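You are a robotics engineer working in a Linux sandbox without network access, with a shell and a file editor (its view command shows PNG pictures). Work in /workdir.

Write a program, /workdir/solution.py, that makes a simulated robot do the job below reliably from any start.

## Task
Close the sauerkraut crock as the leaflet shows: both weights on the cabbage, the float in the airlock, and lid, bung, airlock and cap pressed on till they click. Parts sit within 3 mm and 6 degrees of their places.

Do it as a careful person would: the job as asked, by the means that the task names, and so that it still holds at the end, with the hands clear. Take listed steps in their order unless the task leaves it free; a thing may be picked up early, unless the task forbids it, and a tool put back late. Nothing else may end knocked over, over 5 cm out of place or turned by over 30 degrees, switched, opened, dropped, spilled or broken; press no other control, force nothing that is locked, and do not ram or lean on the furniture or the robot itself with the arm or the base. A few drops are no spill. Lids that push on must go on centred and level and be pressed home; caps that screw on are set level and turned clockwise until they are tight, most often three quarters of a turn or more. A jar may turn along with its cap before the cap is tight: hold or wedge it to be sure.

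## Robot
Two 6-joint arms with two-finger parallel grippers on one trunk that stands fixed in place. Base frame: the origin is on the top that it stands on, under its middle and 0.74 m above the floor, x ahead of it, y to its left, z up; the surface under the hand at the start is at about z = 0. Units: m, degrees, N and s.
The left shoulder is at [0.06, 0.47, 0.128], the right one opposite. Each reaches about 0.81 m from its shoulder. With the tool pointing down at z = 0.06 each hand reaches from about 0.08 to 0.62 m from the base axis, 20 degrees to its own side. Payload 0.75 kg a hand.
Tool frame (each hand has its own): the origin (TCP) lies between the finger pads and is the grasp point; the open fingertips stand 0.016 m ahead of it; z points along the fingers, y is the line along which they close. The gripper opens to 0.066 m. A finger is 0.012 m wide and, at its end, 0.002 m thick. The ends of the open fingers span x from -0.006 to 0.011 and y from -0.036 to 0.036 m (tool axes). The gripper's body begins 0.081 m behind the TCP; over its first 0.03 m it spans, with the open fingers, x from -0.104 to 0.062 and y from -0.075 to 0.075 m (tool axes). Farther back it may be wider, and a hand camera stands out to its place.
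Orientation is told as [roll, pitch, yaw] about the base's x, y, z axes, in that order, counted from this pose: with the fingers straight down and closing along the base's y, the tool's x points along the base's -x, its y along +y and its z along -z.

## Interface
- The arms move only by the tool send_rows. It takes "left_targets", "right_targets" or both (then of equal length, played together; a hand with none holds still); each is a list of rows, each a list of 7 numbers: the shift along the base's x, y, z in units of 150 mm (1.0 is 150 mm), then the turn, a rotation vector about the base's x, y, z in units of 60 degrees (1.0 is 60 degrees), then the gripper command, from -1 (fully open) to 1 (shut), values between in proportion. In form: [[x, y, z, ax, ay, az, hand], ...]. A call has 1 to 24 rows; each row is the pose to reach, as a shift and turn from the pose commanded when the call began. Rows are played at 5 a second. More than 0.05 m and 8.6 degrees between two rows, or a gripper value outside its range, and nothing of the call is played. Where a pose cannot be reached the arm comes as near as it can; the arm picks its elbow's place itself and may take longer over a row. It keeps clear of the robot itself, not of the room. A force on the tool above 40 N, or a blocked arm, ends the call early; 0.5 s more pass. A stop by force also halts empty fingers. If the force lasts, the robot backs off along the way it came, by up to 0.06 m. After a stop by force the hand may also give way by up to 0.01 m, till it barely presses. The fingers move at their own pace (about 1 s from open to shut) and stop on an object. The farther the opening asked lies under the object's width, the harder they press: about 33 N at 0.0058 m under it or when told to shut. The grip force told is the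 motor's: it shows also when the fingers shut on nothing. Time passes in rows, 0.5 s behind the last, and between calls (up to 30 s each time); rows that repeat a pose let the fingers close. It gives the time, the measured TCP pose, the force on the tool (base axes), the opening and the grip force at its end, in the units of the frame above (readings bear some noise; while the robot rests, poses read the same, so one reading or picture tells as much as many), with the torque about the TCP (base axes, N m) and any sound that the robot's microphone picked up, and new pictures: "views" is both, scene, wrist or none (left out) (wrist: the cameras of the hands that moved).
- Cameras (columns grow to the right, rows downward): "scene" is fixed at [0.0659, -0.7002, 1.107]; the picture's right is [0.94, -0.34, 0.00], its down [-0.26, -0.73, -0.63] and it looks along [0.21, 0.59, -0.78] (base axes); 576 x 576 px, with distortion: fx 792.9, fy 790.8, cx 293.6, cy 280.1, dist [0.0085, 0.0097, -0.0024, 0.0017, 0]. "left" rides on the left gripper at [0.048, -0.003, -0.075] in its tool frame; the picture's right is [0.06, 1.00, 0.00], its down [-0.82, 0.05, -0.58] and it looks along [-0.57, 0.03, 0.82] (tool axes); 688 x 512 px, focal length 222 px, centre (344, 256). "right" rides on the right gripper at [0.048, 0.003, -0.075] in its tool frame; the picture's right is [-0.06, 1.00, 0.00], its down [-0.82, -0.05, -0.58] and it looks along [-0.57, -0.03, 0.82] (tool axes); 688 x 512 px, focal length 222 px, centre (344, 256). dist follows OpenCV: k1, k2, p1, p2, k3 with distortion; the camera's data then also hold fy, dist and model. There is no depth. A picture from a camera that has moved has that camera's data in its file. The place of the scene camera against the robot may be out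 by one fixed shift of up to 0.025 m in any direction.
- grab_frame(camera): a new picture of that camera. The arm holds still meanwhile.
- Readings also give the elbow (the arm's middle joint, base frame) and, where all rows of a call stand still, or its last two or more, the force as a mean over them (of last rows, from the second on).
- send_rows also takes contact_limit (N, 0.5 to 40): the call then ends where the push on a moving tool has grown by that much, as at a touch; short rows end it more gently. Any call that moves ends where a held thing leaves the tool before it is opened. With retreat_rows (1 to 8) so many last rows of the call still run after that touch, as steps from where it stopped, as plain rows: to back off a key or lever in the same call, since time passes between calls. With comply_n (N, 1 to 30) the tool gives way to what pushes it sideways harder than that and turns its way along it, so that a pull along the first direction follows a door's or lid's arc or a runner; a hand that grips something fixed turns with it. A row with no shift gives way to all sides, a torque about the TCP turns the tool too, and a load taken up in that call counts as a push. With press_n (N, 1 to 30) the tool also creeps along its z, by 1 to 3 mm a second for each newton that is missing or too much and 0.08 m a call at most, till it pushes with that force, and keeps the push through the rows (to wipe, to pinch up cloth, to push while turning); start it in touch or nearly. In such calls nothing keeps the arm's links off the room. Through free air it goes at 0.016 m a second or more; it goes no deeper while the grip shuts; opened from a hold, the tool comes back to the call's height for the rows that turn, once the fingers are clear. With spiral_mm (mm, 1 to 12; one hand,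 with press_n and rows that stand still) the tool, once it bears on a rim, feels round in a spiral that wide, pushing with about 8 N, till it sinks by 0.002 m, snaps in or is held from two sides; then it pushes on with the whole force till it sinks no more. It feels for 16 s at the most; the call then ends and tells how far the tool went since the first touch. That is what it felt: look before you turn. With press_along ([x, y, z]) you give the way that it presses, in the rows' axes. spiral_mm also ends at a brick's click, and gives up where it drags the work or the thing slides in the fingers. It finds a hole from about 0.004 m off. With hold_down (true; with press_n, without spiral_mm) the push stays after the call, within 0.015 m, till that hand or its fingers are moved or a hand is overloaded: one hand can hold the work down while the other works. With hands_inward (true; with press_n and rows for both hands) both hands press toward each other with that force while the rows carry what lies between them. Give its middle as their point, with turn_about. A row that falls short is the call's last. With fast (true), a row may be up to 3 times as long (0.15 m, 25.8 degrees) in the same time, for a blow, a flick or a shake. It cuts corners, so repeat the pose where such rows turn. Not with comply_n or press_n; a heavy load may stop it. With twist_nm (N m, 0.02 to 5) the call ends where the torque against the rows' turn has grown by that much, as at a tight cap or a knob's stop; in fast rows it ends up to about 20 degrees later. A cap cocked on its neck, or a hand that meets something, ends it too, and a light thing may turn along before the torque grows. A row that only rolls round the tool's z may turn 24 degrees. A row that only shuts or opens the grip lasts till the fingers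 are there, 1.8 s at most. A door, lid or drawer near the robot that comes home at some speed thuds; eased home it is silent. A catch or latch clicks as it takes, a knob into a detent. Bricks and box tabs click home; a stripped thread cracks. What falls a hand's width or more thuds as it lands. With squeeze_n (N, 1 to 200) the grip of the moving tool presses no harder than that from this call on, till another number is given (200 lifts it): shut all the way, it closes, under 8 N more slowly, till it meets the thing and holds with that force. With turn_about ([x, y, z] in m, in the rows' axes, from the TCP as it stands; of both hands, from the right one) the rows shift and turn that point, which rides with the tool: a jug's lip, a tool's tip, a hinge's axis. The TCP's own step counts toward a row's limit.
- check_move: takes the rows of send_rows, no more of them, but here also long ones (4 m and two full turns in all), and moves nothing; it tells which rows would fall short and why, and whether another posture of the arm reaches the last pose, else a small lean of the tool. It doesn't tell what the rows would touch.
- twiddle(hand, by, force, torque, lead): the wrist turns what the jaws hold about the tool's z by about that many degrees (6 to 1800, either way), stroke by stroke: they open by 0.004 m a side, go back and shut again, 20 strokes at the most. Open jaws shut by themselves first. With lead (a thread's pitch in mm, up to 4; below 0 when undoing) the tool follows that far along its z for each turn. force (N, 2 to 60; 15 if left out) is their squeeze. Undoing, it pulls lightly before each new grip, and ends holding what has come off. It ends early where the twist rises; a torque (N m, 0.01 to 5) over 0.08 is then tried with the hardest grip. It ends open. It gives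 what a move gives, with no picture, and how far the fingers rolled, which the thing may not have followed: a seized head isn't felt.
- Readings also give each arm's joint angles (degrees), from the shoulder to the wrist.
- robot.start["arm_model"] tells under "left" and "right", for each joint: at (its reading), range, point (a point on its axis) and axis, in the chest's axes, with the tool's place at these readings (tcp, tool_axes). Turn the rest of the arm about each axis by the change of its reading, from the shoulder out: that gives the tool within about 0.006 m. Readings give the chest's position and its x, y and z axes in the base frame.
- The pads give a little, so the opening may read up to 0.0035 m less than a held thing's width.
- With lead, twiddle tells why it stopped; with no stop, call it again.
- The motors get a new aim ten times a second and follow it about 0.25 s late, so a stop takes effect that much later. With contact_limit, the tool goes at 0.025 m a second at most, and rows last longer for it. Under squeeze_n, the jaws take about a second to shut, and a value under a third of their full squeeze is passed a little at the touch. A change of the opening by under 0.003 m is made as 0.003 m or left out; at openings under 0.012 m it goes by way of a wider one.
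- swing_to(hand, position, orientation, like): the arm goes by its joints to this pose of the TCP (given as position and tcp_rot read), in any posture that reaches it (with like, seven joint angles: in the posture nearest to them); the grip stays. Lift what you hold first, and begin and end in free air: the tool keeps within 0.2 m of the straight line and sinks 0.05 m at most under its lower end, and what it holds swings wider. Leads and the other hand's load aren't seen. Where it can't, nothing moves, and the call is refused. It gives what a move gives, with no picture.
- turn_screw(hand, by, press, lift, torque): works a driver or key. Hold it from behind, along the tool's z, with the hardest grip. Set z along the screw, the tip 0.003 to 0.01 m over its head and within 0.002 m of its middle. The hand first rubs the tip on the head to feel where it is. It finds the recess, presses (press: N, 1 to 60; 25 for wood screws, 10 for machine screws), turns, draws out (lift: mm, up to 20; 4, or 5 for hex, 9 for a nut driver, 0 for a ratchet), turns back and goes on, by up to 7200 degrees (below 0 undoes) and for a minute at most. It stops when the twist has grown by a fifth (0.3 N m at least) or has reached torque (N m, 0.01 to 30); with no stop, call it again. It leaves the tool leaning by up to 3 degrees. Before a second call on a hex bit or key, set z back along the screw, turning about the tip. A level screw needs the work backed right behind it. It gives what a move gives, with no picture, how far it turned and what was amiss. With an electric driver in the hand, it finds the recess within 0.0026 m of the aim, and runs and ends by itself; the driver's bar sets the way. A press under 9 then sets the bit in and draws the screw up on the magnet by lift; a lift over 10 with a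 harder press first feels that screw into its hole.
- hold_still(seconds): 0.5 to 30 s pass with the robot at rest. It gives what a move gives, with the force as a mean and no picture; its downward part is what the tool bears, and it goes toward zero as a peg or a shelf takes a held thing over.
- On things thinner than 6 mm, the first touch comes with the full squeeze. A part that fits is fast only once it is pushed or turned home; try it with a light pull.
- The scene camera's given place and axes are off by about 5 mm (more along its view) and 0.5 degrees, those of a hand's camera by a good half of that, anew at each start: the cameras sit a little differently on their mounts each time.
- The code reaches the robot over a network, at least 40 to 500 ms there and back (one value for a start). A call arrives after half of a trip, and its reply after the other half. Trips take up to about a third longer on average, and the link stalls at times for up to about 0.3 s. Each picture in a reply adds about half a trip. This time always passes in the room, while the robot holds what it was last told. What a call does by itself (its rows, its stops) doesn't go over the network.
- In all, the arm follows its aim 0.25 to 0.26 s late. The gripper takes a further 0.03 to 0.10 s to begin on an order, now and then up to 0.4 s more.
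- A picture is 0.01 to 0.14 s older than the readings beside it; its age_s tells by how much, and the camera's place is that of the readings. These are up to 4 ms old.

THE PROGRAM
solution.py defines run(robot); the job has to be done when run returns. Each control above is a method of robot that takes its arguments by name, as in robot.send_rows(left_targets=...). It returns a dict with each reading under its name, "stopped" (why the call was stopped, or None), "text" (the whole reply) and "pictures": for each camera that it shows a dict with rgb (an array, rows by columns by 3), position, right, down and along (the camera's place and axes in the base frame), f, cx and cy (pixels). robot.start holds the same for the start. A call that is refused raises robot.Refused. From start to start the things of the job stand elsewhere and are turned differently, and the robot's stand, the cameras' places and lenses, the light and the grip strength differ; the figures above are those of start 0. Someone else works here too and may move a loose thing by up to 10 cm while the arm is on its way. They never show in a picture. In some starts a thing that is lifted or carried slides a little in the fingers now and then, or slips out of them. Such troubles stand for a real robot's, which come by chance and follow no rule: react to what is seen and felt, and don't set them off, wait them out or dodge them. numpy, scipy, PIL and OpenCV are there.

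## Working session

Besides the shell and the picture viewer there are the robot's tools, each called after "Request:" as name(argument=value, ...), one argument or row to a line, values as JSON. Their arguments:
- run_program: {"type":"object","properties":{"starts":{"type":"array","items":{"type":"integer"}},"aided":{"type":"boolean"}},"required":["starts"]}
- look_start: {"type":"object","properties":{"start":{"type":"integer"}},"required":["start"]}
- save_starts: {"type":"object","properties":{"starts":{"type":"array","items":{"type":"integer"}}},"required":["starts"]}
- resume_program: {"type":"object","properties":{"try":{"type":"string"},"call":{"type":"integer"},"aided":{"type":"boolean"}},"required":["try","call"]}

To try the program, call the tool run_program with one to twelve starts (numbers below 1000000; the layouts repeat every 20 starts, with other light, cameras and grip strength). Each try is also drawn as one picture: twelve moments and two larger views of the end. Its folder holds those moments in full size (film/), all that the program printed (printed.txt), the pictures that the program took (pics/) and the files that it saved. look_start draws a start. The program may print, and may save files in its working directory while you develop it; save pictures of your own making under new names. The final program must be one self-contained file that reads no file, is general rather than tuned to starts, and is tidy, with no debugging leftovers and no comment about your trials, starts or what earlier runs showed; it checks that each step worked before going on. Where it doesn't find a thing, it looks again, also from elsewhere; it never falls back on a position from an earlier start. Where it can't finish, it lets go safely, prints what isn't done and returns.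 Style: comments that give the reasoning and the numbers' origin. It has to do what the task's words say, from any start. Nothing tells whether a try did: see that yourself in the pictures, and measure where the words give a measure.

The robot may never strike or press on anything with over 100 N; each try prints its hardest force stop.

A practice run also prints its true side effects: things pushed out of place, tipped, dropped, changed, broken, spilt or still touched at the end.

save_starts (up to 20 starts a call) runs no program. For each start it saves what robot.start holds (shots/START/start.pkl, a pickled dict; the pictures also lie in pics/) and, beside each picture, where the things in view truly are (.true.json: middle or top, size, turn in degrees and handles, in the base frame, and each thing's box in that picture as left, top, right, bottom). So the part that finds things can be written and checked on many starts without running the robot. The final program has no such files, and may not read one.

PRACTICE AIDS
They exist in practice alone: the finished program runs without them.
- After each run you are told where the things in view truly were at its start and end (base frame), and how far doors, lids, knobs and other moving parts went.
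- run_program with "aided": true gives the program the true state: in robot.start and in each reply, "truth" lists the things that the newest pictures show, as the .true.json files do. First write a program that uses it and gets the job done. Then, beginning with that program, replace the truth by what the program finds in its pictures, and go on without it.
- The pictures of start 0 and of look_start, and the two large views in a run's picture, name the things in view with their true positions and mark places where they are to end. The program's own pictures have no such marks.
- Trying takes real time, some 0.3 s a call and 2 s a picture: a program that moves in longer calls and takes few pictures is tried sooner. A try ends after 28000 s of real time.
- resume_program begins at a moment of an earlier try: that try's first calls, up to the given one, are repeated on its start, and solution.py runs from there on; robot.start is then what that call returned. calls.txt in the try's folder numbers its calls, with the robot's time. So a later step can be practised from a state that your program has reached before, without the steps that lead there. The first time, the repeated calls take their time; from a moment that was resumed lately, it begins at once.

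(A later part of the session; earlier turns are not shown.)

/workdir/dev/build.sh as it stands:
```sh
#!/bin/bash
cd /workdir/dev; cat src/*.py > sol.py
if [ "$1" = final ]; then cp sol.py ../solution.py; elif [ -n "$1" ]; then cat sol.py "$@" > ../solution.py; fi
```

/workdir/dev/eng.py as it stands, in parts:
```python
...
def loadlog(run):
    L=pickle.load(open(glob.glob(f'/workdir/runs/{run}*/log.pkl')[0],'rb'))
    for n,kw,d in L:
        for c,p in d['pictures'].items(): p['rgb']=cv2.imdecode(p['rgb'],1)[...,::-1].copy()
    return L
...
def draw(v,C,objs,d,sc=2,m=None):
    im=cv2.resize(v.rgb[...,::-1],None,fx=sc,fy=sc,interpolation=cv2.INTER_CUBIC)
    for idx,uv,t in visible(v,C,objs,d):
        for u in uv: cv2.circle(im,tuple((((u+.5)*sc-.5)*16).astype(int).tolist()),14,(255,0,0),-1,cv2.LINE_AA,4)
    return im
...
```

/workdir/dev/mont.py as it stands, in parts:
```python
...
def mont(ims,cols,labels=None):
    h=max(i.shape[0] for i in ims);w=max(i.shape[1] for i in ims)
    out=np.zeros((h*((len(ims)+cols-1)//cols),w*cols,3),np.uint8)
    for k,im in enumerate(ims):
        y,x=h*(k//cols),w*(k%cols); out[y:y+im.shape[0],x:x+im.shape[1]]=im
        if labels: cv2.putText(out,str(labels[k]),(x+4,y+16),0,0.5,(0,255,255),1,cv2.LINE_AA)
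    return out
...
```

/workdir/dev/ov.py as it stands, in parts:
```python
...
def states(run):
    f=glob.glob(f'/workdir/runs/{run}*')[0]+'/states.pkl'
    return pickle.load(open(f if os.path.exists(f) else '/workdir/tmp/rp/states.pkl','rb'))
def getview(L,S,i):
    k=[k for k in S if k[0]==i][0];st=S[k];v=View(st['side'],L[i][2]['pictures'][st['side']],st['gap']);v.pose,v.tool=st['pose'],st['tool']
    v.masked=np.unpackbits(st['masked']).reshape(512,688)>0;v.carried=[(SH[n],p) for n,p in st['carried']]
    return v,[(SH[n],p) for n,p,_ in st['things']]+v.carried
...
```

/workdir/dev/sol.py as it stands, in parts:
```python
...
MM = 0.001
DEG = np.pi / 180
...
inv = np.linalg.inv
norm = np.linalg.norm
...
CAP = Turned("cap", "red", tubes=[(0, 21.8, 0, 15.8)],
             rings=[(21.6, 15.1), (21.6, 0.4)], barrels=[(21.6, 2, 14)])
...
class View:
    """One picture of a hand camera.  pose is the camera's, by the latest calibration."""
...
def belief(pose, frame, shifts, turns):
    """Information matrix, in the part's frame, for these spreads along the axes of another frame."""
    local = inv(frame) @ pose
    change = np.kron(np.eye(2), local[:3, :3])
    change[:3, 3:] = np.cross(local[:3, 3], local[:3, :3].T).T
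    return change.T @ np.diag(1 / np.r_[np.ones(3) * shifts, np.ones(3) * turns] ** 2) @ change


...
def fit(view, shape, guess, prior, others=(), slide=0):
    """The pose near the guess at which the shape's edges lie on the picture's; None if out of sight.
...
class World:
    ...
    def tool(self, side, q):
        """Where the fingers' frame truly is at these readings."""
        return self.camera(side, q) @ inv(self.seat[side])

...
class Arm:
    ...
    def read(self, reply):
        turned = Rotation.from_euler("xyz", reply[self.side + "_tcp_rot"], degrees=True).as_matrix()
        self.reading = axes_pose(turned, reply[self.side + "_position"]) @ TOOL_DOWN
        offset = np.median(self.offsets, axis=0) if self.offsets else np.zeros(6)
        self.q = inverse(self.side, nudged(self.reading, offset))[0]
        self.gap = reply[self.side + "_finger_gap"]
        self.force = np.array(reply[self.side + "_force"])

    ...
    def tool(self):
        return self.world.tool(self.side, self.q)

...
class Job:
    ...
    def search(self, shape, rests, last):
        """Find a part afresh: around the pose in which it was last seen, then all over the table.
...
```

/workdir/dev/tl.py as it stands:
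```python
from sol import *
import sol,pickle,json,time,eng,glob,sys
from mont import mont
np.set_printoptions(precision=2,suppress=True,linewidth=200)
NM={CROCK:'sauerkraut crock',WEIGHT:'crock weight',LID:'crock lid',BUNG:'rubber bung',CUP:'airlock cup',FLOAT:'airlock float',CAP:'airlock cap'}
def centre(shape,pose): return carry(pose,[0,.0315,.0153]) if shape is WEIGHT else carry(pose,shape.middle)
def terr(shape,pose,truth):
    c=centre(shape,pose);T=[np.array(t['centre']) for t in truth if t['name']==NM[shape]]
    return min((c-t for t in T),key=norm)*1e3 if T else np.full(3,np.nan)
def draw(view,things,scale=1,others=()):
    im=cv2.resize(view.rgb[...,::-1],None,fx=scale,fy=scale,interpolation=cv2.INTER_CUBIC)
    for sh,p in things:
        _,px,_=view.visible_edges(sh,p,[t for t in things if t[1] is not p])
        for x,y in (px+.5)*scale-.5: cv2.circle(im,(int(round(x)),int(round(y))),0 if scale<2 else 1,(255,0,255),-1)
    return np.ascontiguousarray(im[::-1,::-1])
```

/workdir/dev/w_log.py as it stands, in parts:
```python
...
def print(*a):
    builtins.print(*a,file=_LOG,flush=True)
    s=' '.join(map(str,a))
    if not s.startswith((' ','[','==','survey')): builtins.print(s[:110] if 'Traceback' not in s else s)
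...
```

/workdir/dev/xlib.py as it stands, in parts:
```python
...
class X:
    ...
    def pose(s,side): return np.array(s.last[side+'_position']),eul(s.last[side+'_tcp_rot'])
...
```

View /workdir/tmp/m.png

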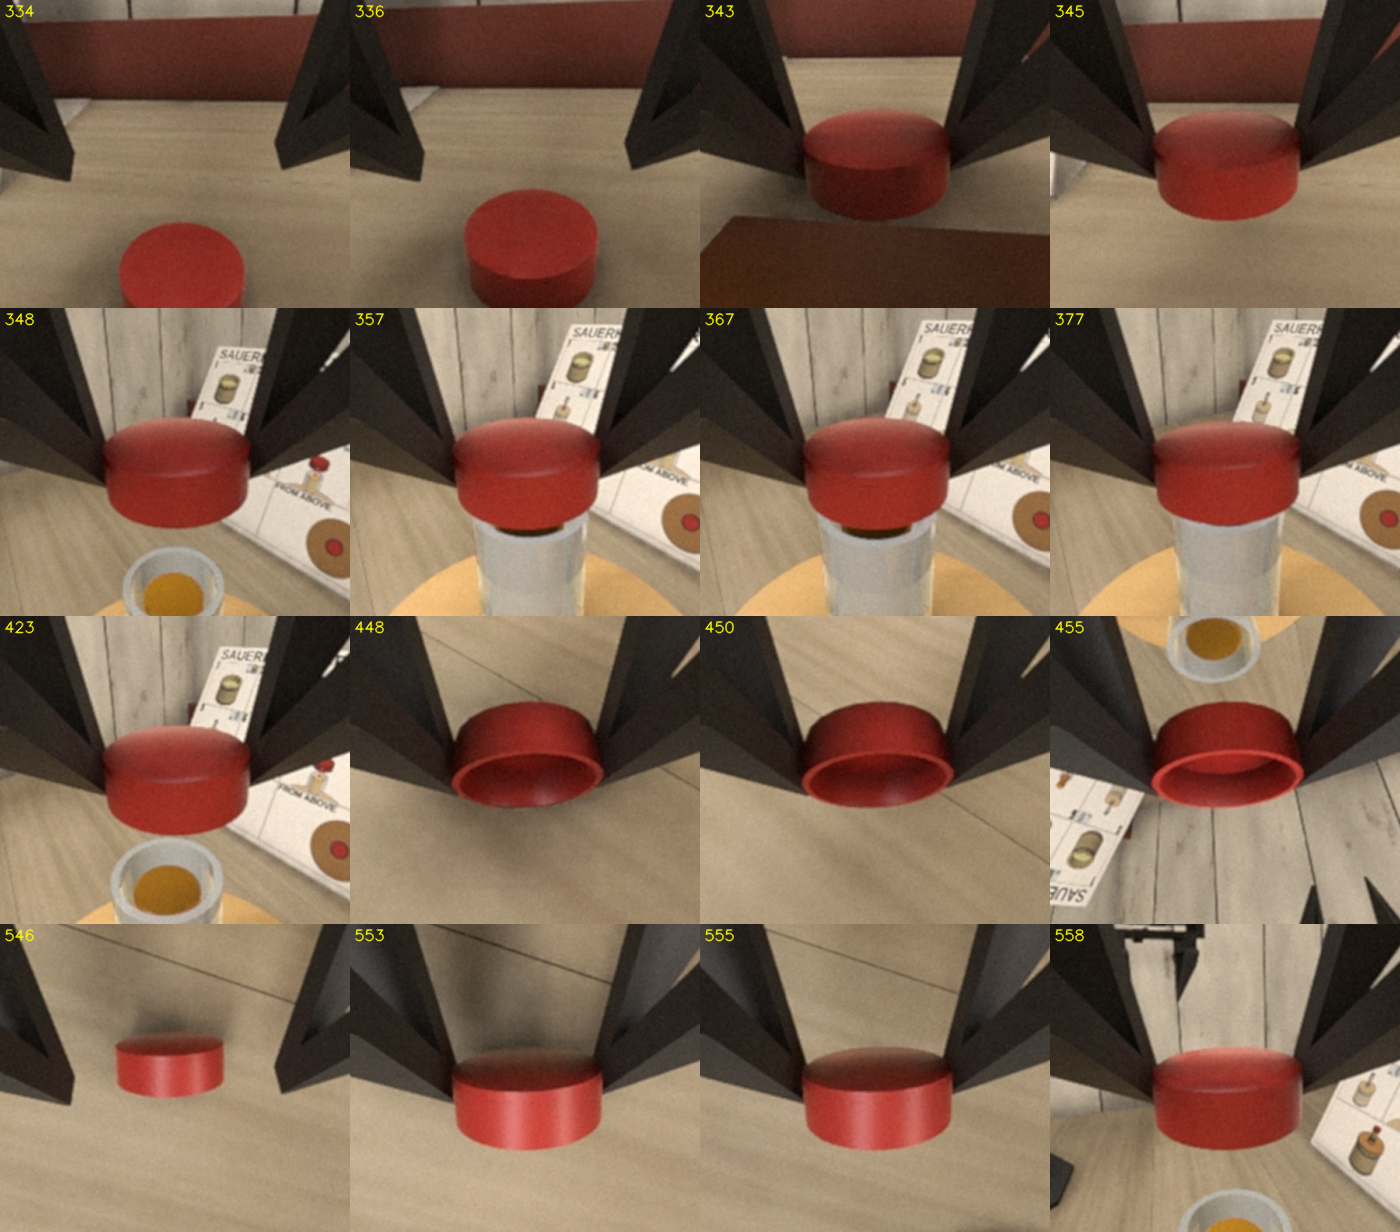

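```bash
cd /workdir/dev && python - <<'E'
import glob,re,numpy as np
R=[]
for f in sorted(glob.glob('/workdir/runs/0[23]*/detail.txt')):
    if '034_' in f or f.split('/')[3][:3]<'026': continue
    t=open(f).read()
    m=re.findall(r'sits float True \[(.*?)\]mm',t)
    if m: v=np.array(m[-1].split(),float);R.append((np.hypot(*v[:2]),f.split('/')[3],v))
R.sort(key=lambda r:-r[0]);print(len(R),np.percentile([r[0] for r in R],[50,75,90,95,99]))
for r in R[:10]: print(r)
# number of probes per insert
from collections import Counter
C=Counter()
for f in sorted(glob.glob('/workdir/runs/0[23]*/detail.txt')):
    if '034_' in f or f.split('/')[3][:3]<'028': continue
    for blk in open(f).read().split('== ')[1:]:
        if blk.startswith('insert'):
            n=blk.split()[1];k=len(re.findall(r'look .*held',blk.split('Setback')[0]))-1-(n=='lid');C[n,k]+=1
            if k>2: print(f,blk.split('\n')[0],k)
print(sorted(C.items()))
E
./build.sh w_log.py
```

```text
100 [1.03679683 1.30096012 1.61204651 2.11127817 2.79467414]
(np.float64(3.330165161069343), '028_start373', array([-2.5,  2.2,  0.1]))
(np.float64(2.7892651361962706), '027_start336', array([-2.7, -0.7, -0.5]))
(np.float64(2.33238075793812), '031_start390', array([-1.2,  2. , -0. ]))
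(np.float64(2.3021728866442674), '033_start435', array([-1.3,  1.9,  0. ]))
(np.float64(2.280350850198276), '028_start371', array([0.6, 2.2, 0.3]))
(np.float64(2.1023796041628637), '026_start348', array([-1.9, -0.9, -0.2]))
(np.float64(1.91049731745428), '033_start438', array([-1.4,  1.3,  0. ]))
(np.float64(1.746424919657298), '028_start378', array([-1.7, -0.4,  0.1]))
(np.float64(1.7204650534085253), '026_start335', array([-1. ,  1.4,  0.1]))
(np.float64(1.7204650534085253), '036_start479', array([-1.4, -1. ,  0. ]))
/workdir/runs/031_start394/detail.txt insert float at 209.0 q [-83.  19.  68.  14.  56. 151.] lean 38 3
/workdir/runs/031_start403/detail.txt insert cap at 217.2 q [79. 24. 60. -6. 68. 11.] lean 29 4
[(('airlock', 0), 2), (('airlock', 1), 85), (('bung', 1), 85), (('cap', 1), 78), (('cap', 2), 4), (('cap', 4), 1), (('float', 1), 84), (('float', 2), 1), (('float', 3), 1), (('lid', 1), 85), (('weight', -1), 2), (('weight', 0), 4), (('weight', 1), 173)]
```

Request:
run_program(
  starts=[500],
  aided=true,
)

```text
start 500: the program ran to its end; ended at 581 s after 335 calls; force stops 0; side effects: none; picture: runs/039_start500/film.png
truly, at the start (base frame, m): sauerkraut crock middle [0.341, 0.085, 0.068], turned 61.0 degrees; crock weight middle [0.341, 0.34, 0.016], turned 21.0 degrees; crock weight middle [0.481, 0.448, 0.016], turned -11.0 degrees; airlock float middle [0.205, 0.469, 0.018], turned -35.0 degrees; crock lid middle [0.29, -0.219, 0.018], turned 116.0 degrees; rubber bung middle [0.361, 0.486, 0.013], turned -116.0 degrees; airlock cup middle [0.5, 0.171, 0.019], turned 73.0 degrees; airlock cap middle [0.568, -0.052, 0.008], turned -35.0 degrees; leaflet middle [0.69, 0.277, 0.133], turned -84.0 degrees
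truly, at the end (base frame, m): sauerkraut crock middle [0.341, 0.084, 0.068], turned 61.0 degrees; airlock float middle [0.341, 0.085, 0.207], turned 125.0 degrees; crock lid middle [0.341, 0.084, 0.145], turned -33.0 degrees; rubber bung middle [0.341, 0.084, 0.162], turned -177.0 degrees; airlock cup middle [0.341, 0.084, 0.192], turned 135.0 degrees; airlock cap middle [0.341, 0.084, 0.226], turned 24.0 degrees; canning jar middle [0.7, -0.47, 0.083], turned -77.0 degrees
The crock is closed.
END MB 199 cpu 30 t 580.8 calls 336
```

```bash
cd /workdir/dev && sed -n '/== take float/,$p' ../runs/039_start500/detail.txt | cut -c1-235; for r in 031_start403 ; do sed -n '/== take cap/,$p' ../runs/$r/detail.txt | cut -c1-235 | head -24; done
```

```text
== take float left  2.4 lean 23 at [203. 469.  18.] to [338.  85. 209.]
[262] t462 look l gap 49.8 | float err[-1.5  0.3 -0.2] tilt 0.3/0 sup 0.92
[264] t464 look l gap 49.8 | float err[-1.5  0.3 -0.2] tilt 0.3/0 sup 0.97
   lower -1.0 from [-1.   0.1 29.8] via [-0.2 -1.3 24.5] [ 1.  -0.6 18.9] [-0.6 -0.1  9.6] [0.1 0.3 3.8] [ 1. -0. -1.] ang [-0.2  0.1  0. ] F[ 0.8 -0.7  2.3]
[273] t476 look l gap 22.4 | held float err[-1.6 -0.2 -0. ] tilt 0.9/0 sup 0.99 slid [-0.2 -0.1 -0.1]mm [-0.2  0.1  0. ]deg
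== insert float at 209.0 q [-54.   7.  80.   1.  70.  -4.] lean 23
[277] t491 look l gap 22.4 | crock err[-2.7  1.1 -0.4] tilt 0.2/0 sup 0.97 | held float err[-4.   0.9  0.5] tilt 0.2/0 sup 0.99 slid [-0.   0.  -0.3]mm [-0.2 -0.1 -0. ]deg
   lower -0.0 from [ 0.4  0.7 33.5] via [-0.1  0.6 26.8] [-0.1  0.4 17.6] [-0.3  0.5  8.2] [-0.4  0.4  2.8] [-0.1 -0.1 -0. ] ang [ 0.6  0.1 -0.1] F[ 6.1 -7.2  3.3]
[283] t498 look l gap 22.4 | crock err[-2.8  1.1 -0.4] tilt 0.2/0 sup 0.92 | held float err[-3.5  0.9  0.2] tilt 0.6/0 sup 0.96 slid [-0.1  0.2 -0.2]mm [ 0.1 -0.1 -0. ]deg
   lower -0.1 from [-0.2 -0.1 19.2] via [-0.6 -0.4 12. ] [-0.7 -0.1  5.2] [-0.6 -0.3  2.7] [ 1.7 -0.4 -0.2] [ 0.1  1.  -0.1] ang [ 0.5 -0.2 -0.2] F[ 5.2 -7.5  2.3]
   lower 0.6 from [0.1 1.  8.9] via [-1.9 -0.9  2.7] [0.3 0.2 2.6] [-0.1  0.4  0.6] ang [ 0.3 -0.3  0.1] F[ 5.4 -6.2  3.1]
[295] t514 look l gap 66.0 | float err[-3.2  0.2  0. ] tilt 0.0/0 sup 0.81
   sits float True [0.1 0.1 0. ]mm [  0.1  -0.  160. ]deg
== take cap right  5.1 lean 38 at [566. -52.   8.] to [338.  85. 217.]
[300] t527 look r gap 66.0 | cap err[-2.4 -0.3 -0. ] tilt 0.4/0 sup 0.99
[302] t528 look r gap 66.0 | cap err[-2.5 -0.3  0. ] tilt 0.5/0 sup 0.99
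   lower 0.4 from [-1.1  0.3 30.1] via [-0.8 -0.  22. ] [-0.2  0.9 12.5] [-0.5 -1.1  2.3] [ 0.2 -0.7  0.4] ang [-0.6 -0.2 -0.2] F[-1.1 -1.8  3.1]
[310] t539 look r gap 42.2 | held cap err[-3.   0.7  1.7] tilt 1.0/0 sup 0.85 slid [ 0.  -0.1  0.1]mm [ 0.  -0.1 -0. ]deg
== insert cap at 217.1 q [62. 29. 55.  4. 57. -9.] lean 37
[313] t547 look r gap 42.2 | crock err[-2.9  1.  -0.4] tilt 0.2/0 sup 0.86 | held cap err[-3.6  0.8 -0. ] tilt 0.3/0 sup 0.85 slid [ 0.1  0.  -0.1]mm [-0.1 -0.1  0. ]deg
   lower -1.1 from [-0.  -5.3 31. ] via [-1.6 -1.1 30.2] [-0.4  0.5 15.3] [-1.2  0.5 11.9] [ 0.5 -0.4 -1.1] ang [-0.9 -0.3  0.1] F[3.4 6.5 0.3]
[318] t552 look r gap 42.2 | crock err[-2.9  1.  -0.4] tilt 0.3/0 sup 0.86 | held cap err[-3.9  1.1 -0.3] tilt 0.9/1 sup 0.80 slid [ 0. -0. -0.]mm [-0.1 -0.1 -0. ]deg
   lower 0.2 from [ 0.6 -0.3 16.2] via [0.2 0.2 9.9] [-0.3 -0.6  2.4] [-0.3 -0.4  2.5] [-0.3  0.5  0.2] ang [-0.5 -0.2  0.1] F[ 6.  12.4  3.4]
   lower 2.5 from [-0.3  0.5  2.7] via [-0.4  0.4  2.6] [-0.4  0.2  2.5] ang [-0.1 -0.4  0.1] F[ 5.3 10.4  5.2]
     press [-0.4 -0.5 -0.1]mm [-0.3 -0.2  0.1]deg F[2.8 4.8 4.8] gap 42.0
     press [-0.3 -0.6 -0.2]mm [-0.3 -0.3  0.1]deg F[-1.7 -3.   3.6] gap 42.0
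     press [-0.2 -0.6 -0.4]mm [-0.4 -0.3  0.1]deg F[-0.5  0.4  9.4] gap 42.0
  [329] send_rows: None ['heard: snap']
     press [-0.1 -0.1 -1.1]mm [-0.4 -0.2  0. ]deg F[ 0.7  1.4 12.9] gap 42.0
     press [-0.2 -0.1 -1. ]mm [-0.1 -0.1 -0.1]deg F[ 6.4 11.6  5.7] gap 42.0
[334] t575 look r gap 66.0 | crock err[-3.3  0.1 -0.4] tilt 0.4/0 sup 0.84
The crock is closed.
END MB 199 cpu 30 t 580.8 calls 336
== take cap right  3.7 lean 30 at [ 512. -249.    8.] to [179.  88. 217.]
[298] t594 look r gap 65.9 | cap err[3.7 3.7 0.5] tilt 0.4/0 sup 0.99
[300] t596 look r gap 65.9 | cap err[3.8 3.8 0.5] tilt 0.5/0 sup 0.99
   lower -0.2 from [ 0.8 -1.9 29.7] via [ 0.3 -0.4 20.7] [-0.3 -0.6 12.2] [ 0.2 -0.6  2.3] [ 0.8 -0.7 -0.2] [ 0.   0.8 -0.2] ang [ 0.8  0.9 -0.1] F[-0.8  0.8  2. ]
[309] t611 look r gap 42.7 | held cap err[2.9 3.4 2.3] tilt 1.2/0 sup 0.87 slid [0. 0. 0.]mm [ 0. -0. -0.]deg
== insert cap at 217.2 q [79. 24. 60. -6. 68. 11.] lean 29
[312] t620 look r gap 42.7 | crock err[ 0.6  1.1 -0.4] tilt 0.1/0 sup 0.91 | held cap err[-1.4  1.7 -1.5] tilt 0.4/1 sup 0.94 slid [-0.  0.  0.]mm [0.1 0.  0. ]deg
   lower -0.2 from [ 2.9  0.2 32.6] via [ 0.3 -1.6 25.9] [-0.3 -0.6 18.3] [-1.  -0.3  9.2] [-0.8  0.   2.5] [-1.  -0.1 -0.2] ang [-1.   0.   0.1] F[ 2.8 13.3  4.7]
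[318] t628 look r gap 42.7 | crock err[ 0.5  1.1 -0.5] tilt 0.2/0 sup 0.93 | held cap err[-1.2  1.4 -0.9] tilt 1.0/1 sup 0.91 slid [-0.  0. -0.]mm [-0. -0. -0.]deg
   lower 9.8 from [-0.6 -0.2 17.7] via [-0.  -0.9 10.1] [ 0.3 -0.2  9.8] [0.4 0.1 9.8] ang [ 0.6 -0.5 -0.1] F[2.6 7.7 7. ]
   lower -1.2 from [-1.7 -1.9 16.9] via [-0.5 -1.5  8. ] [-0.2  0.7  7.6] [ 0.6  0.7 -1.2] ang [-0.3 -0.7  0.1] F[ 0.8 -0.2  0.9]
[326] t640 look r gap 42.7 | crock err[ 0.5  1.  -0.6] tilt 0.2/0 sup 0.92 | held cap err[-1.2  1.2 -1.3] tilt 0.7/0 sup 0.93 slid [-0. -0.  0.]mm [-0.  0.  0.]deg
   lower 9.4 from [ 0.9  0.6 16.5] via [-0.5 -1.  16.4] [-0.8  0.1 10.8] [-0.6  0.1  9.7] [-0.5 -0.1  9.4] ang [ 0.9 -0.7 -0. ] F[ 2.8 10.2  7. ]
   lower -0.1 from [ 0.3  3.6 17. ] via [-0.7 -0.3 13.3] [-0.2 -0.2  9.4] [ 0.1 -0.1 -0.1] ang [-0.4 -0.7  0.2] F[2.1 8.8 3.1]
[335] t653 look r gap 42.7 | crock err[ 0.5  1.  -0.7] tilt 0.2/0 sup 0.9 | held cap err[-0.3  1.1 -0.5] tilt 0.9/3 sup 0.96 slid [-0.1 -0.1  0.7]mm [-0.1  0.3 -0. ]deg
   lower 10.1 from [ 0.5 -0.4 18.4] via [ 0.9  0.  13.1] [ 0.6  0.2 11.2] [ 0.4  0.2 10.1] ang [ 0.6 -0.5 -0.2] F[1.3 9.2 8.4]
   lower 0.1 from [ 2.4 -3.4 18.5] via [ 2.5 -1.6 13.8] [-0.7  1.6  2.3] [-0.9  1.2  1.1] [-1.5 -0.8  3.3] [ 0.6 -0.5  3.1] [ 1.  -0.2  2.1] [ 0.  -0.3  0.1] ang [ 0.  -0.6  0. ] F[ 2.9 13.   4.3]
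[347] t671 look r gap 41.9 | crock err[ 0.4  1.  -0.8] tilt 0.3/0 sup 0.91 | held cap err[-0.2  1.8 -2.1] tilt 0.7/2 sup 0.91 slid [-0.8 -0.4  0.1]mm [ 0.  -0.1 -0. ]deg
   lower -1.1 from [-0.  -1.4 17.8] via [-1.4 -1.2 14.5] [ 0.   0.7 12.2] [0.3 0.1 2.7] [ 0.8 -0.3 -1.1] ang [-0.  -0.8 -0.1] F[ 3.4 10.7  4.2]
   lower 1.4 from [ 0.8 -0.3  1.4] via [ 0.8 -0.4  1.5] [ 0.8 -0.3  1.4] ang [ 0.  -0.6 -0.3] F[2.7 7.  4. ]
     press [-0.  -0.5 -0.3]mm [0.  0.3 0. ]deg F[1.9 4.  8.2] gap 41.6
     press [-0.1 -0.5 -0.6]mm [0.3 0.4 0. ]deg F[ 2.3  6.6 12.6] gap 41.6
  [357] send_rows: None ['heard: snap']
     press [ 0.7 -1.1 -1.7]mm [ 0.   0.4 -0. ]deg F[ 2.1  0.9 11.6] gap 41.6
```

```bash
cd /workdir/dev && cat ../runs/038_start500/pics/357_right.json; ls ../runs/039_start500/pics | grep png | tail -8 | tr '\n' ' '; cat > y6.py <<'E'
from ov import *
L=eng.loadlog('039_start500');S=states('039_start500')
v0,th=getview(L,S,318);crock=[t for t in th if t[0].name=='crock'][0];cap=th[-1]
pic0=L[318][2]['pictures']['right'];v00=View('right',pic0,.0422);corr=inv(v00.pose)@v0.pose;seat=inv(v0.tool)@v0.pose
def load(run,i):
    d=glob.glob(f'/workdir/runs/{run}*')[0];j=json.load(open(f'{d}/pics/{i:03d}_right.json'));j['rgb']=cv2.imread(f'{d}/pics/{i:03d}_right.png')[...,::-1]
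    v=View('right',j,.0422);v.pose=v.pose@corr;v.tool=v.pose@inv(seat);v.masked=v0.masked;return v
ih=inv(v0.tool)@cap[1];ims=[]
def show(name,v):
    g=v.tool@ih;rc=fit(v,CAP,g,belief(g,g,3*MM,3*DEG),[],6)
    r=fit(v,crock[0],crock[1],belief(crock[1],crock[1],(.004,.004,.001),.3*DEG),[(CAP,rc.pose)],10)
    way=v.pose[:3,2]*[1,1,0];way/=norm(way);B=np.array([way,np.cross(Z,way),Z])
    print(name,'cap sup %.2f'%rc.support,'in hand',B@(rc.pose-g)[:3,3]*1e3,'tilt',B@rc.pose[:3,2]/DEG,'| crock sup %.2f'%r.support,B@(r.pose-crock[1])[:3,3]*1e3,'| cap over crock',B@(rc.pose-r.pose)[:3,3]*1e3,'assumed',B@(g-r.pose)[:3,3]*1e3)
    ims.append(draw(v,[(crock[0],r.pose),(CAP,rc.pose)],3)[750:1250,800:1250])
show('ok318',v0)
for i in (348,357,367,377,386,397,405,415): show(str(i),load('038_start500',i))
cv2.imwrite('/workdir/tmp/m.png',mont(ims[:6],3,['ok','348','357','367','377','386']))
E
python y6.py
```

```text
{"position": [0.2904, 0.0148, 0.2877], "right": [-0.8464, 0.5324, 0.0102], "down": [0.1586, 0.2337, 0.9593], "along": [0.5083, 0.8135, -0.2823], "f": 222.4, "cx": 344.0, "cy": 256.0, "age_s": 0.022}335_left.png 341_right.png 343_right.png 349_right.png 351_right.png 354_right.png 360_right.png 376_right.png ok318 cap sup 0.80 in hand [-0.08 -0.07  0.29] tilt [-0.03  0.99 57.29] | crock sup 0.86 [-0.    0.04  0.13] | cap over crock [ -0.1    0.18 235.9 ] assumed [ -0.02   0.25 235.6 ]
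348 cap sup 0.79 in hand [-1.54 -0.22  0.53] tilt [-1.55  0.07 57.27] | crock sup 0.92 [-0.21  2.36  0.88] | cap over crock [ -4.05  -2.44 272.74] assumed [ -2.5   -2.22 272.21]
357 cap sup 0.83 in hand [-1.7  -0.14  0.53] tilt [-0.68  0.2  57.29] | crock sup 0.86 [-0.23  2.53  0.6 ] | cap over crock [ -0.19   0.77 237.49] assumed [  1.5    0.91 236.96]
367 cap sup 0.89 in hand [-1.6  -0.12  0.39] tilt [ 0.19  0.17 57.3 ] | crock sup 0.87 [-0.1   2.42  0.26] | cap over crock [  2.    -0.03 236.06] assumed [  3.61   0.09 235.66]
377 cap sup 0.81 in hand [-2.64 -0.2   0.93] tilt [ 4.26  0.91 57.13] | crock sup 0.83 [-0.38  2.47  0.33] | cap over crock [ -3.88   0.31 236.17] assumed [ -1.24   0.51 235.24]
386 cap sup 0.79 in hand [-1.74 -0.12  0.73] tilt [ 0.17  0.02 57.3 ] | crock sup 0.85 [-0.02  2.47  0.17] | cap over crock [  0.54   1.08 234.67] assumed [  2.28   1.2  233.94]
397 cap sup 0.87 in hand [-2.06 -0.17  0.91] tilt [ 0.6  -0.29 57.29] | crock sup 0.87 [-0.36  2.11  0.35] | cap over crock [ -1.06  -2.22 237.99] assumed [  1.    -2.05 237.07]
405 cap sup 0.81 in hand [-1.46 -0.07  0.63] tilt [-0.59 -0.55 57.29] | crock sup 0.87 [0.02 2.65 0.32] | cap over crock [ -0.41   1.94 236.49] assumed [  1.06   2.01 235.86]
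415 cap sup 0.87 in hand [-1.56 -0.06  0.77] tilt [-1.38 -0.18 57.28] | crock sup 0.84 [-0.17  2.44  0.67] | cap over crock [  0.08  -1.86 237.99] assumed [  1.64  -1.8  237.22]
```

View /workdir/tmp/m.png

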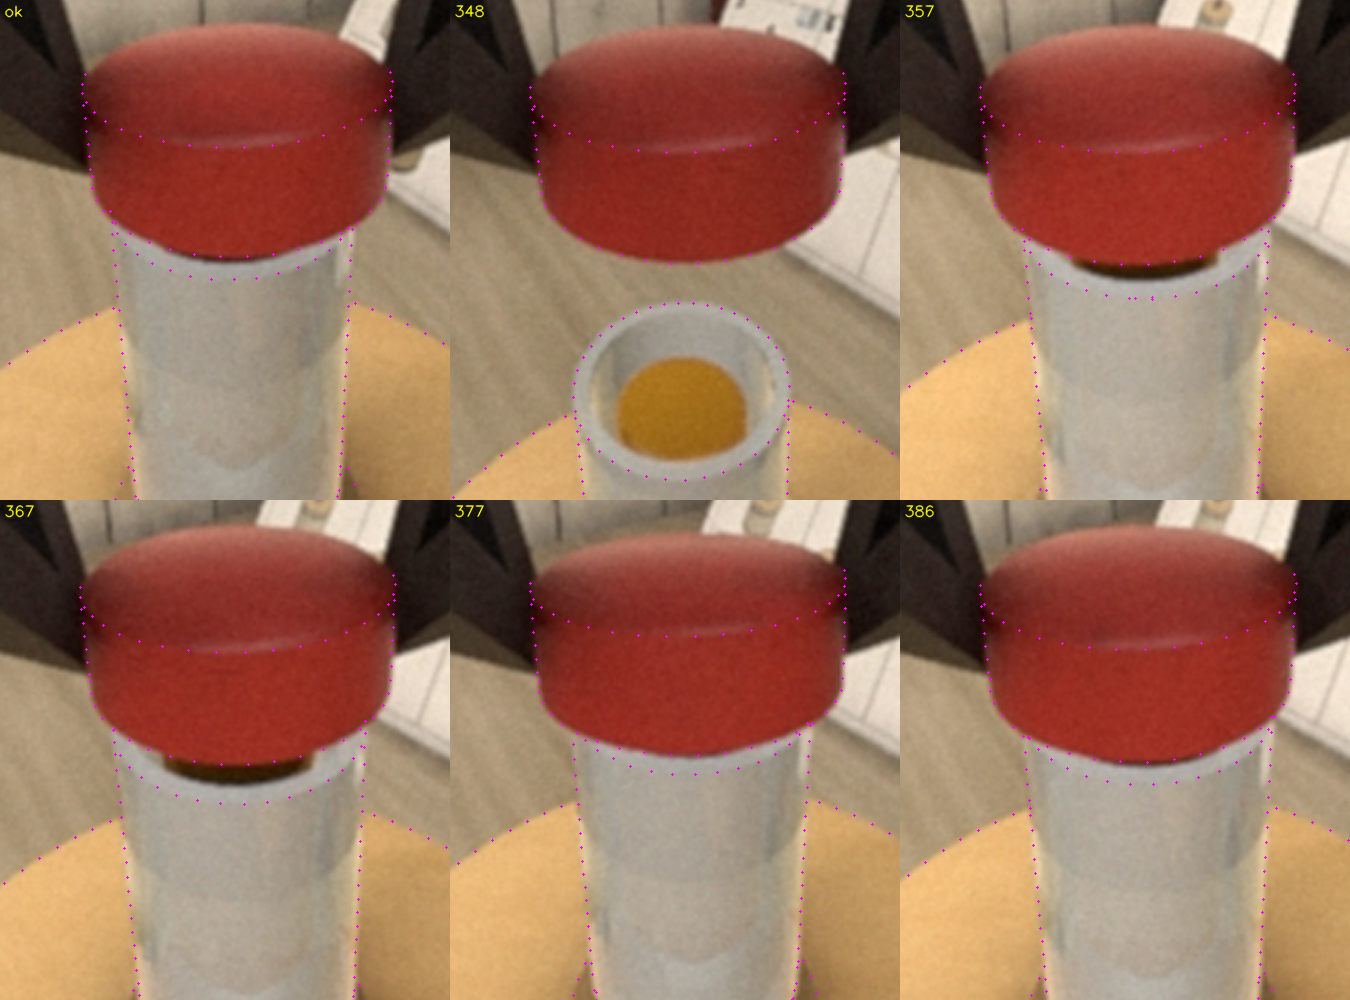

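```bash
cd /workdir/dev && cat > y7.py <<'E'
import glob,re,numpy as np,pickle,os
np.set_printoptions(precision=2,suppress=True,linewidth=200)
R={}
for f in sorted(glob.glob('/workdir/runs/0[23]*/detail.txt')):
    run=f.split('/')[3]
    if '034_' in f or run[:3]<'028' or not os.path.exists(f[:-10]+'states.pkl'): continue
    S=pickle.load(open(f[:-10]+'states.pkl','rb'))
    for blk in open(f).read().split('== ')[1:]:
        if not blk.startswith('insert'): continue
        n=blk.split()[1];lean=int(re.search(r'lean (\d+)',blk)[1])
        M=re.findall(r'\[(\d+)\] t\d+ look (.) gap (\S+) \| crock err\[(.*?)\].*?held \w+ err\[(.*?)\] tilt (\S+)/(\d+) sup (\S+)',blk)
        if len(M)<2: continue
        m=M[1];st=[v for k,v in S.items() if k[0]==int(m[0])][0];across=st['tool'][:3,1]*[1,1,0];along=np.cross(across,[0,0,1])
        e=np.array(m[4].split(),float)-np.array(m[3].split(),float)
        low=re.findall(r'lower (\S+) from.*?\[([^\[]*?)\] ang \[(.*?)\]',blk)
        R.setdefault(n,[]).append((e@along,e@across,e[2],lean,m[1]=='l',len(M)-1,float(m[2]),float(m[7]),run,np.degrees(np.arcsin(-st['pose'][2,2])),along@st['pose'][:3,2]))
for n,r in R.items():
    A=np.array([x[:8] for x in r],float)
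    for side in (0,1):
        B=A[A[:,4]==side]
        if len(B): print(n,'rl'[side],len(B),'mean',B[:,:3].mean(0),'sd',B[:,:3].std(0),'max',abs(B[:,:3]).max(0),'slope vs lean/30',np.polyfit(B[:,3]/30,B[:,0],1))
for x in sorted(R['cap'],key=lambda x:x[3]): print(np.array(x[:8],float),x[8],round(x[9]),round(x[10],1))
E
python y7.py
```

```text
weight r 19 mean [ 0.27  0.4  -1.06] sd [0.52 0.55 0.55] max [1.33 1.53 2.4 ] slope vs lean/30 [-0.01  0.27]
weight l 156 mean [ 0.06 -0.02 -0.79] sd [0.65 0.74 0.53] max [2.22 1.86 2.3 ] slope vs lean/30 [-0.62  0.29]
bung r 8 mean [0.26 0.39 0.28] sd [0.37 0.23 0.43] max [0.67 0.71 0.8 ] slope vs lean/30 [-14.84  11.2 ]
bung l 78 mean [0.04 0.14 0.68] sd [0.5  0.75 0.51] max [1.15 1.64 2.2 ] slope vs lean/30 [ 0.4  -0.23]
airlock r 60 mean [ 0.39 -0.28  0.77] sd [0.66 0.66 0.54] max [2.04 1.97 2.5 ] slope vs lean/30 [ 0.46 -0.62]
airlock l 26 mean [ 0.27 -0.38  1.18] sd [0.87 0.82 0.49] max [1.85 2.01 2.  ] slope vs lean/30 [-0.03  0.34]
float r 11 mean [-0.02  0.38  0.87] sd [0.67 0.76 0.82] max [1.27 1.54 2.7 ] slope vs lean/30 [-1.56  1.9 ]
float l 76 mean [-0.05  0.22  0.76] sd [0.71 1.07 0.76] max [2.54 2.44 3.2 ] slope vs lean/30 [ 0.63 -0.57]
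cap r 73 mean [ 0.28  0.35 -0.26] sd [0.93 0.83 0.75] max [4.18 2.1  2.  ] slope vs lean/30 [ 0.56 -0.18]
cap l 11 mean [0.28 0.29 0.43] sd [0.82 1.31 0.63] max [1.48 2.23 1.4 ] slope vs lean/30 [-2.37  1.74]
[ 0.76 -1.39 -1.4   7.    0.    1.   43.2   0.9 ] 028_start373 48 0.7
[ 0.18 -0.79 -0.8   7.    0.    1.   42.7   0.92] 029_start393 48 0.7
[ 0.26  0.87 -0.2   7.    0.    1.   42.5   1.  ] 030_start386 48 0.7
[-0.14 -1.33  0.1   7.    0.    2.   43.1   0.92] 032_start413 47 0.7
[-0.06  0.21 -0.7   7.    0.    1.   42.5   0.96] 033_start426 48 0.7
[-0.31  0.32 -0.3   7.    0.    1.   42.6   0.95] 036_start466 48 0.7
[-0.73 -0.44  0.8   7.    0.    1.   43.    1.  ] 036_start473 48 0.7
[ 1.12 -2.23 -1.1   8.    1.    1.   41.8   0.96] 028_start368 63 0.4
[ 1.48 -0.97  0.    8.    1.    1.   41.9   0.88] 030_start388 47 0.7
[ 0.36 -1.31  0.7   8.    1.    1.   43.2   0.98] 032_start408 63 0.5
[ 0.24 -1.02 -0.7   8.    0.    1.   42.8   0.91] 033_start433 48 0.7
[ 1.01  1.01 -1.1  15.    0.    1.   42.    0.95] 028_start374 41 0.8
[ 0.9  -0.29 -1.5  15.    0.    1.   42.4   0.96] 028_start376 41 0.8
[ 0.45 -0.24 -0.1  15.    0.    1.   42.5   0.96] 029_start365 69 0.3
[ 0.57  1.02 -1.7  15.    0.    1.   43.2   0.95] 029_start367 41 0.8
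[ 1.11  0.37  0.2  15.    0.    1.   43.1   0.96] 030_start385 70 0.3
[ 0.36  1.37 -0.5  15.    0.    1.   42.9   0.88] 030_start387 41 0.8
[ 0.78  0.45  0.3  15.    0.    1.   42.2   0.96] 031_start396 40 0.8
[ 1.45 -0.3  -0.3  15.    0.    1.   43.    0.99] 031_start405 70 0.3
[ 0.39  1.   -0.9  15.    0.    1.   42.6   0.92] 032_start406 40 0.8
[-0.49  0.87  0.3  15.    0.    1.   43.2   0.92] 032_start407 40 0.8
[ 0.3   0.2  -0.1  15.    0.    1.   42.3   0.97] 032_start414 40 0.8
[ 0.46  1.41  0.4  15.    0.    1.   42.8   0.95] 033_start427 41 0.8
[ 1.42 -0.44  0.2  15.    1.    1.   43.    0.89] 033_start428 40 0.8
[ 0.1  -0.43 -0.3  15.    0.    1.   42.3   0.92] 033_start436 40 0.8
[-0.32 -0.01  0.4  15.    0.    1.   42.6   0.95] 036_start465 41 0.8
[ 0.8   1.99 -0.1  15.    1.    1.   42.5   0.88] 036_start468 40 0.8
[-1.    0.39  0.9  15.    0.    1.   43.    0.95] 036_start474 40 0.8
[ 0.28  1.32  0.6  15.    1.    1.   42.    0.81] 037_start468 40 0.8
[ 1.9   0.22 -1.6  16.    0.    1.   42.7   0.96] 029_start366 39 0.8
[ 0.71 -0.84 -1.   22.    0.    1.   42.9   0.89] 028_start371 33 0.8
[-0.62 -0.68 -1.4  22.    0.    1.   43.    0.85] 028_start379 33 0.8
[ 1.32  1.15 -2.   22.    0.    1.   42.2   0.84] 029_start362 33 0.8
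[ 0.11  0.63 -1.6  22.    0.    1.   42.6   0.85] 029_start372 33 0.8
[ 0.07  0.98 -1.4  22.    0.    1.   42.9   0.97] 029_start392 33 0.8
[ 1.19  0.4  -0.5  22.    0.    2.   42.2   0.96] 030_start382 33 0.8
[-1.04  1.4   0.1  22.    0.    1.   43.2   0.89] 030_start399 33 0.8
[ 0.2  -0.69  0.1  22.    0.    1.   42.9   0.87] 031_start391 33 0.8
[ 0.65  1.53 -0.7  22.    0.    1.   42.4   0.8 ] 031_start402 34 0.8
[-0.76  0.09  0.6  22.    1.    1.   42.8   1.  ] 032_start418 33 0.8
[-0.92  0.41  0.7  22.    0.    1.   43.2   0.88] 032_start419 33 0.8
[ 0.59  0.91  0.   22.    0.    2.   42.3   1.  ] 033_start422 32 0.8
[ 0.01 -0.14  0.4  22.    0.    1.   43.    0.93] 033_start431 33 0.8
[ 0.22  0.73  0.7  22.    1.    1.   42.7   0.82] 033_start438 34 0.8
[-0.88  0.98  0.6  22.    0.    1.   43.    0.95] 033_start439 32 0.8
[-1.45  0.29 -0.2  22.    0.    1.   43.1   0.96] 036_start479 34 0.8
[ 0.53  1.01  0.4  22.    0.    1.   42.3   1.  ] 037_start474 33 0.8
[ 0.08  0.12  0.1  23.    0.    1.   42.5   0.93] 031_start394 32 0.8
[-0.09  0.21 -0.3  23.    0.    1.   43.    0.89] 032_start411 33 0.8
[-0.24  0.98 -0.4  23.    0.    1.   42.9   0.95] 032_start412 33 0.8
[-0.4   0.54 -0.4  23.    0.    1.   42.4   0.99] 033_start434 32 0.8
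[-0.18  0.79 -0.3  23.    0.    1.   42.9   0.97] 036_start472 33 0.8
[ 1.99  0.38 -1.1  29.    0.    1.   42.6   0.85] 028_start370 27 0.9
[ 1.08  1.76 -1.4  29.    0.    1.   42.6   0.84] 029_start363 26 0.9
[ 1.1   1.36  0.1  29.    0.    1.   42.8   0.81] 030_start383 26 0.9
[-1.07 -0.28  0.2  29.    0.    1.   42.8   1.  ] 031_start395 27 0.9
[-0.3   1.7  -0.4  29.    0.    4.   42.7   0.91] 031_start403 27 0.9
[-1.6  -0.27  0.3  29.    0.    1.   43.2   0.94] 033_start435 26 0.9
[ 0.81  2.1  -0.7  29.    0.    1.   42.6   0.83] 036_start463 26 0.9
[ 0.4   0.11 -1.3  30.    0.    1.   43.1   0.97] 028_start375 26 0.9
[-0.73  1.12  0.8  30.    1.    1.   42.4   0.87] 030_start381 26 0.9
[ 0.51  0.62  0.8  30.    0.    1.   42.5   0.98] 031_start390 25 0.9
[-0.13  1.58  0.9  30.    1.    1.   42.6   0.81] 031_start401 26 0.9
[ 0.79  0.18  0.9  30.    0.    1.   42.6   0.98] 032_start410 26 0.9
[ 0.57  1.61  0.   30.    0.    1.   42.5   0.85] 033_start423 26 0.9
[-0.93  1.37  1.4  30.    1.    1.   42.3   0.81] 036_start461 26 0.9
[-0.2   0.25  0.2  30.    0.    1.   42.7   0.94] 036_start470 26 0.9
[ 0.32 -0.74 -0.6  36.    0.    1.   43.2   0.89] 028_start369 19 0.9
[ 0.87 -0.31 -0.6  36.    0.    1.   42.6   0.76] 029_start364 19 0.9
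[ 0.43  1.06  0.3  36.    0.    1.   42.3   0.87] 030_start380 19 0.9
[ 1.62  0.8  -1.3  37.    0.    1.   42.4   0.92] 029_start360 18 0.9
[-1.1  -1.1   0.9  37.    0.    1.   42.5   0.87] 030_start389 19 0.9
[ 0.53  0.89  0.8  37.    0.    1.   42.9   0.87] 031_start400 18 0.9
[-0.26  0.97  0.1  37.    0.    1.   42.2   0.8 ] 039_start500 19 0.9
[-0.32 -0.65  0.5  38.    0.    1.   42.6   0.87] 030_start384 17 1.0
[ 1.13 -1.54  0.3  38.    0.    1.   42.7   0.99] 031_start397 87 -0.0
[-0.4   0.69  0.2  38.    0.    1.   42.6   0.91] 031_start404 17 1.0
[-1.1  -1.1   0.   38.    0.    1.   42.5   0.85] 032_start409 18 1.0
[-0.48  1.03  0.5  38.    0.    1.   42.6   0.78] 032_start417 17 1.0
[ 0.41  0.69  0.1  38.    0.    1.   42.2   0.88] 036_start460 18 0.9
[-0.87  1.49  1.1  38.    0.    1.   42.7   0.81] 036_start477 17 1.0
[ 1.08  1.2  -0.1  44.    0.    1.   43.3   0.88] 028_start377 11 1.0
[ 2.21 -0.19 -0.6  51.    0.    1.   42.8   0.79] 028_start378 2 1.0
[ 4.18 -0.26 -1.6  54.    0.    2.   42.8   0.75] 029_start398 2 1.0
```

```bash
cd /workdir/dev; ls; wc -l src/*.py; cat build.sh; ls /workdir/runs | tail -5
```

```text
a1.py
a2.py
a3.py
build.sh
c1.py
c2.py
c3.py
d1.py
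d2.py
d3.py
d4.py
e1.py
e2.py
e3.py
e4.py
e5.py
e6.py
e7.py
e8.py
ed.py
eng.py
f1.py
f2.py
h1.py
h2.py
h3.py
hh.py
j1.py
j2.py
j3.py
j4.py
k1.py
k2.py
k3.py
k4.py
k5.py
k6.py
k7.py
k8.py
kin.py
kin0.py
lf.py
lg.sh
m1.py
m2.py
m3.py
m4.py
m5.py
m6.py
mont.py
ov.py
p1.py
plot.py
r1.py
r2.py
r3.py
replay.py
rp2.py
s1.py
s2.py
sn.py
sol.py
src
src_v1
src_v2
src_v3
src_v4
src_v5
src_v6
src_v7
src_v8
src_v9
sv.py
t1.py
t2.py
t3.py
t4.py
t5.py
t6.py
t7.py
t8.py
tl.py
u1.py
u10.py
u11.py
u12.py
u2.py
u3.py
u4.py
u5.py
u6.py
u7.py
u8.py
u9.py
unused.py
v1.py
v2.py
v3.py
v4.py
v5.py
v6.py
v7.py
w1.py
w10.py
w2.py
w3.py
w4.py
w5.py
w6.py
w7.py
w8.py
w9.py
w_cm.py
w_drop.py
w_e3.py
w_e4.py
w_e5.py
w_e6.py
w_log.py
w_unsure.py
wend.py
wl.py
wl2.py
wt.py
x1.py
x2.py
x3.py
x4.py
x5.py
x6.py
x7.py
x8.py
x9.py
xlib.py
xlib2.py
y1.py
y2.py
y2prep.py
y3.py
y4.py
y5.py
y6.py
y7.py
z1.py
z2.py
   207 src/10_geometry.py
   186 src/20_shapes.py
   281 src/30_vision.py
   309 src/40_world.py
   193 src/50_arm.py
   181 src/60_plan.py
   559 src/70_job.py
  1916 total
#!/bin/bash
cd /workdir/dev; cat src/*.py > sol.py
if [ "$1" = final ]; then cp sol.py ../solution.py; elif [ -n "$1" ]; then cat sol.py "$@" > ../solution.py; fi
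S15
S16
S17
S18
S19
```

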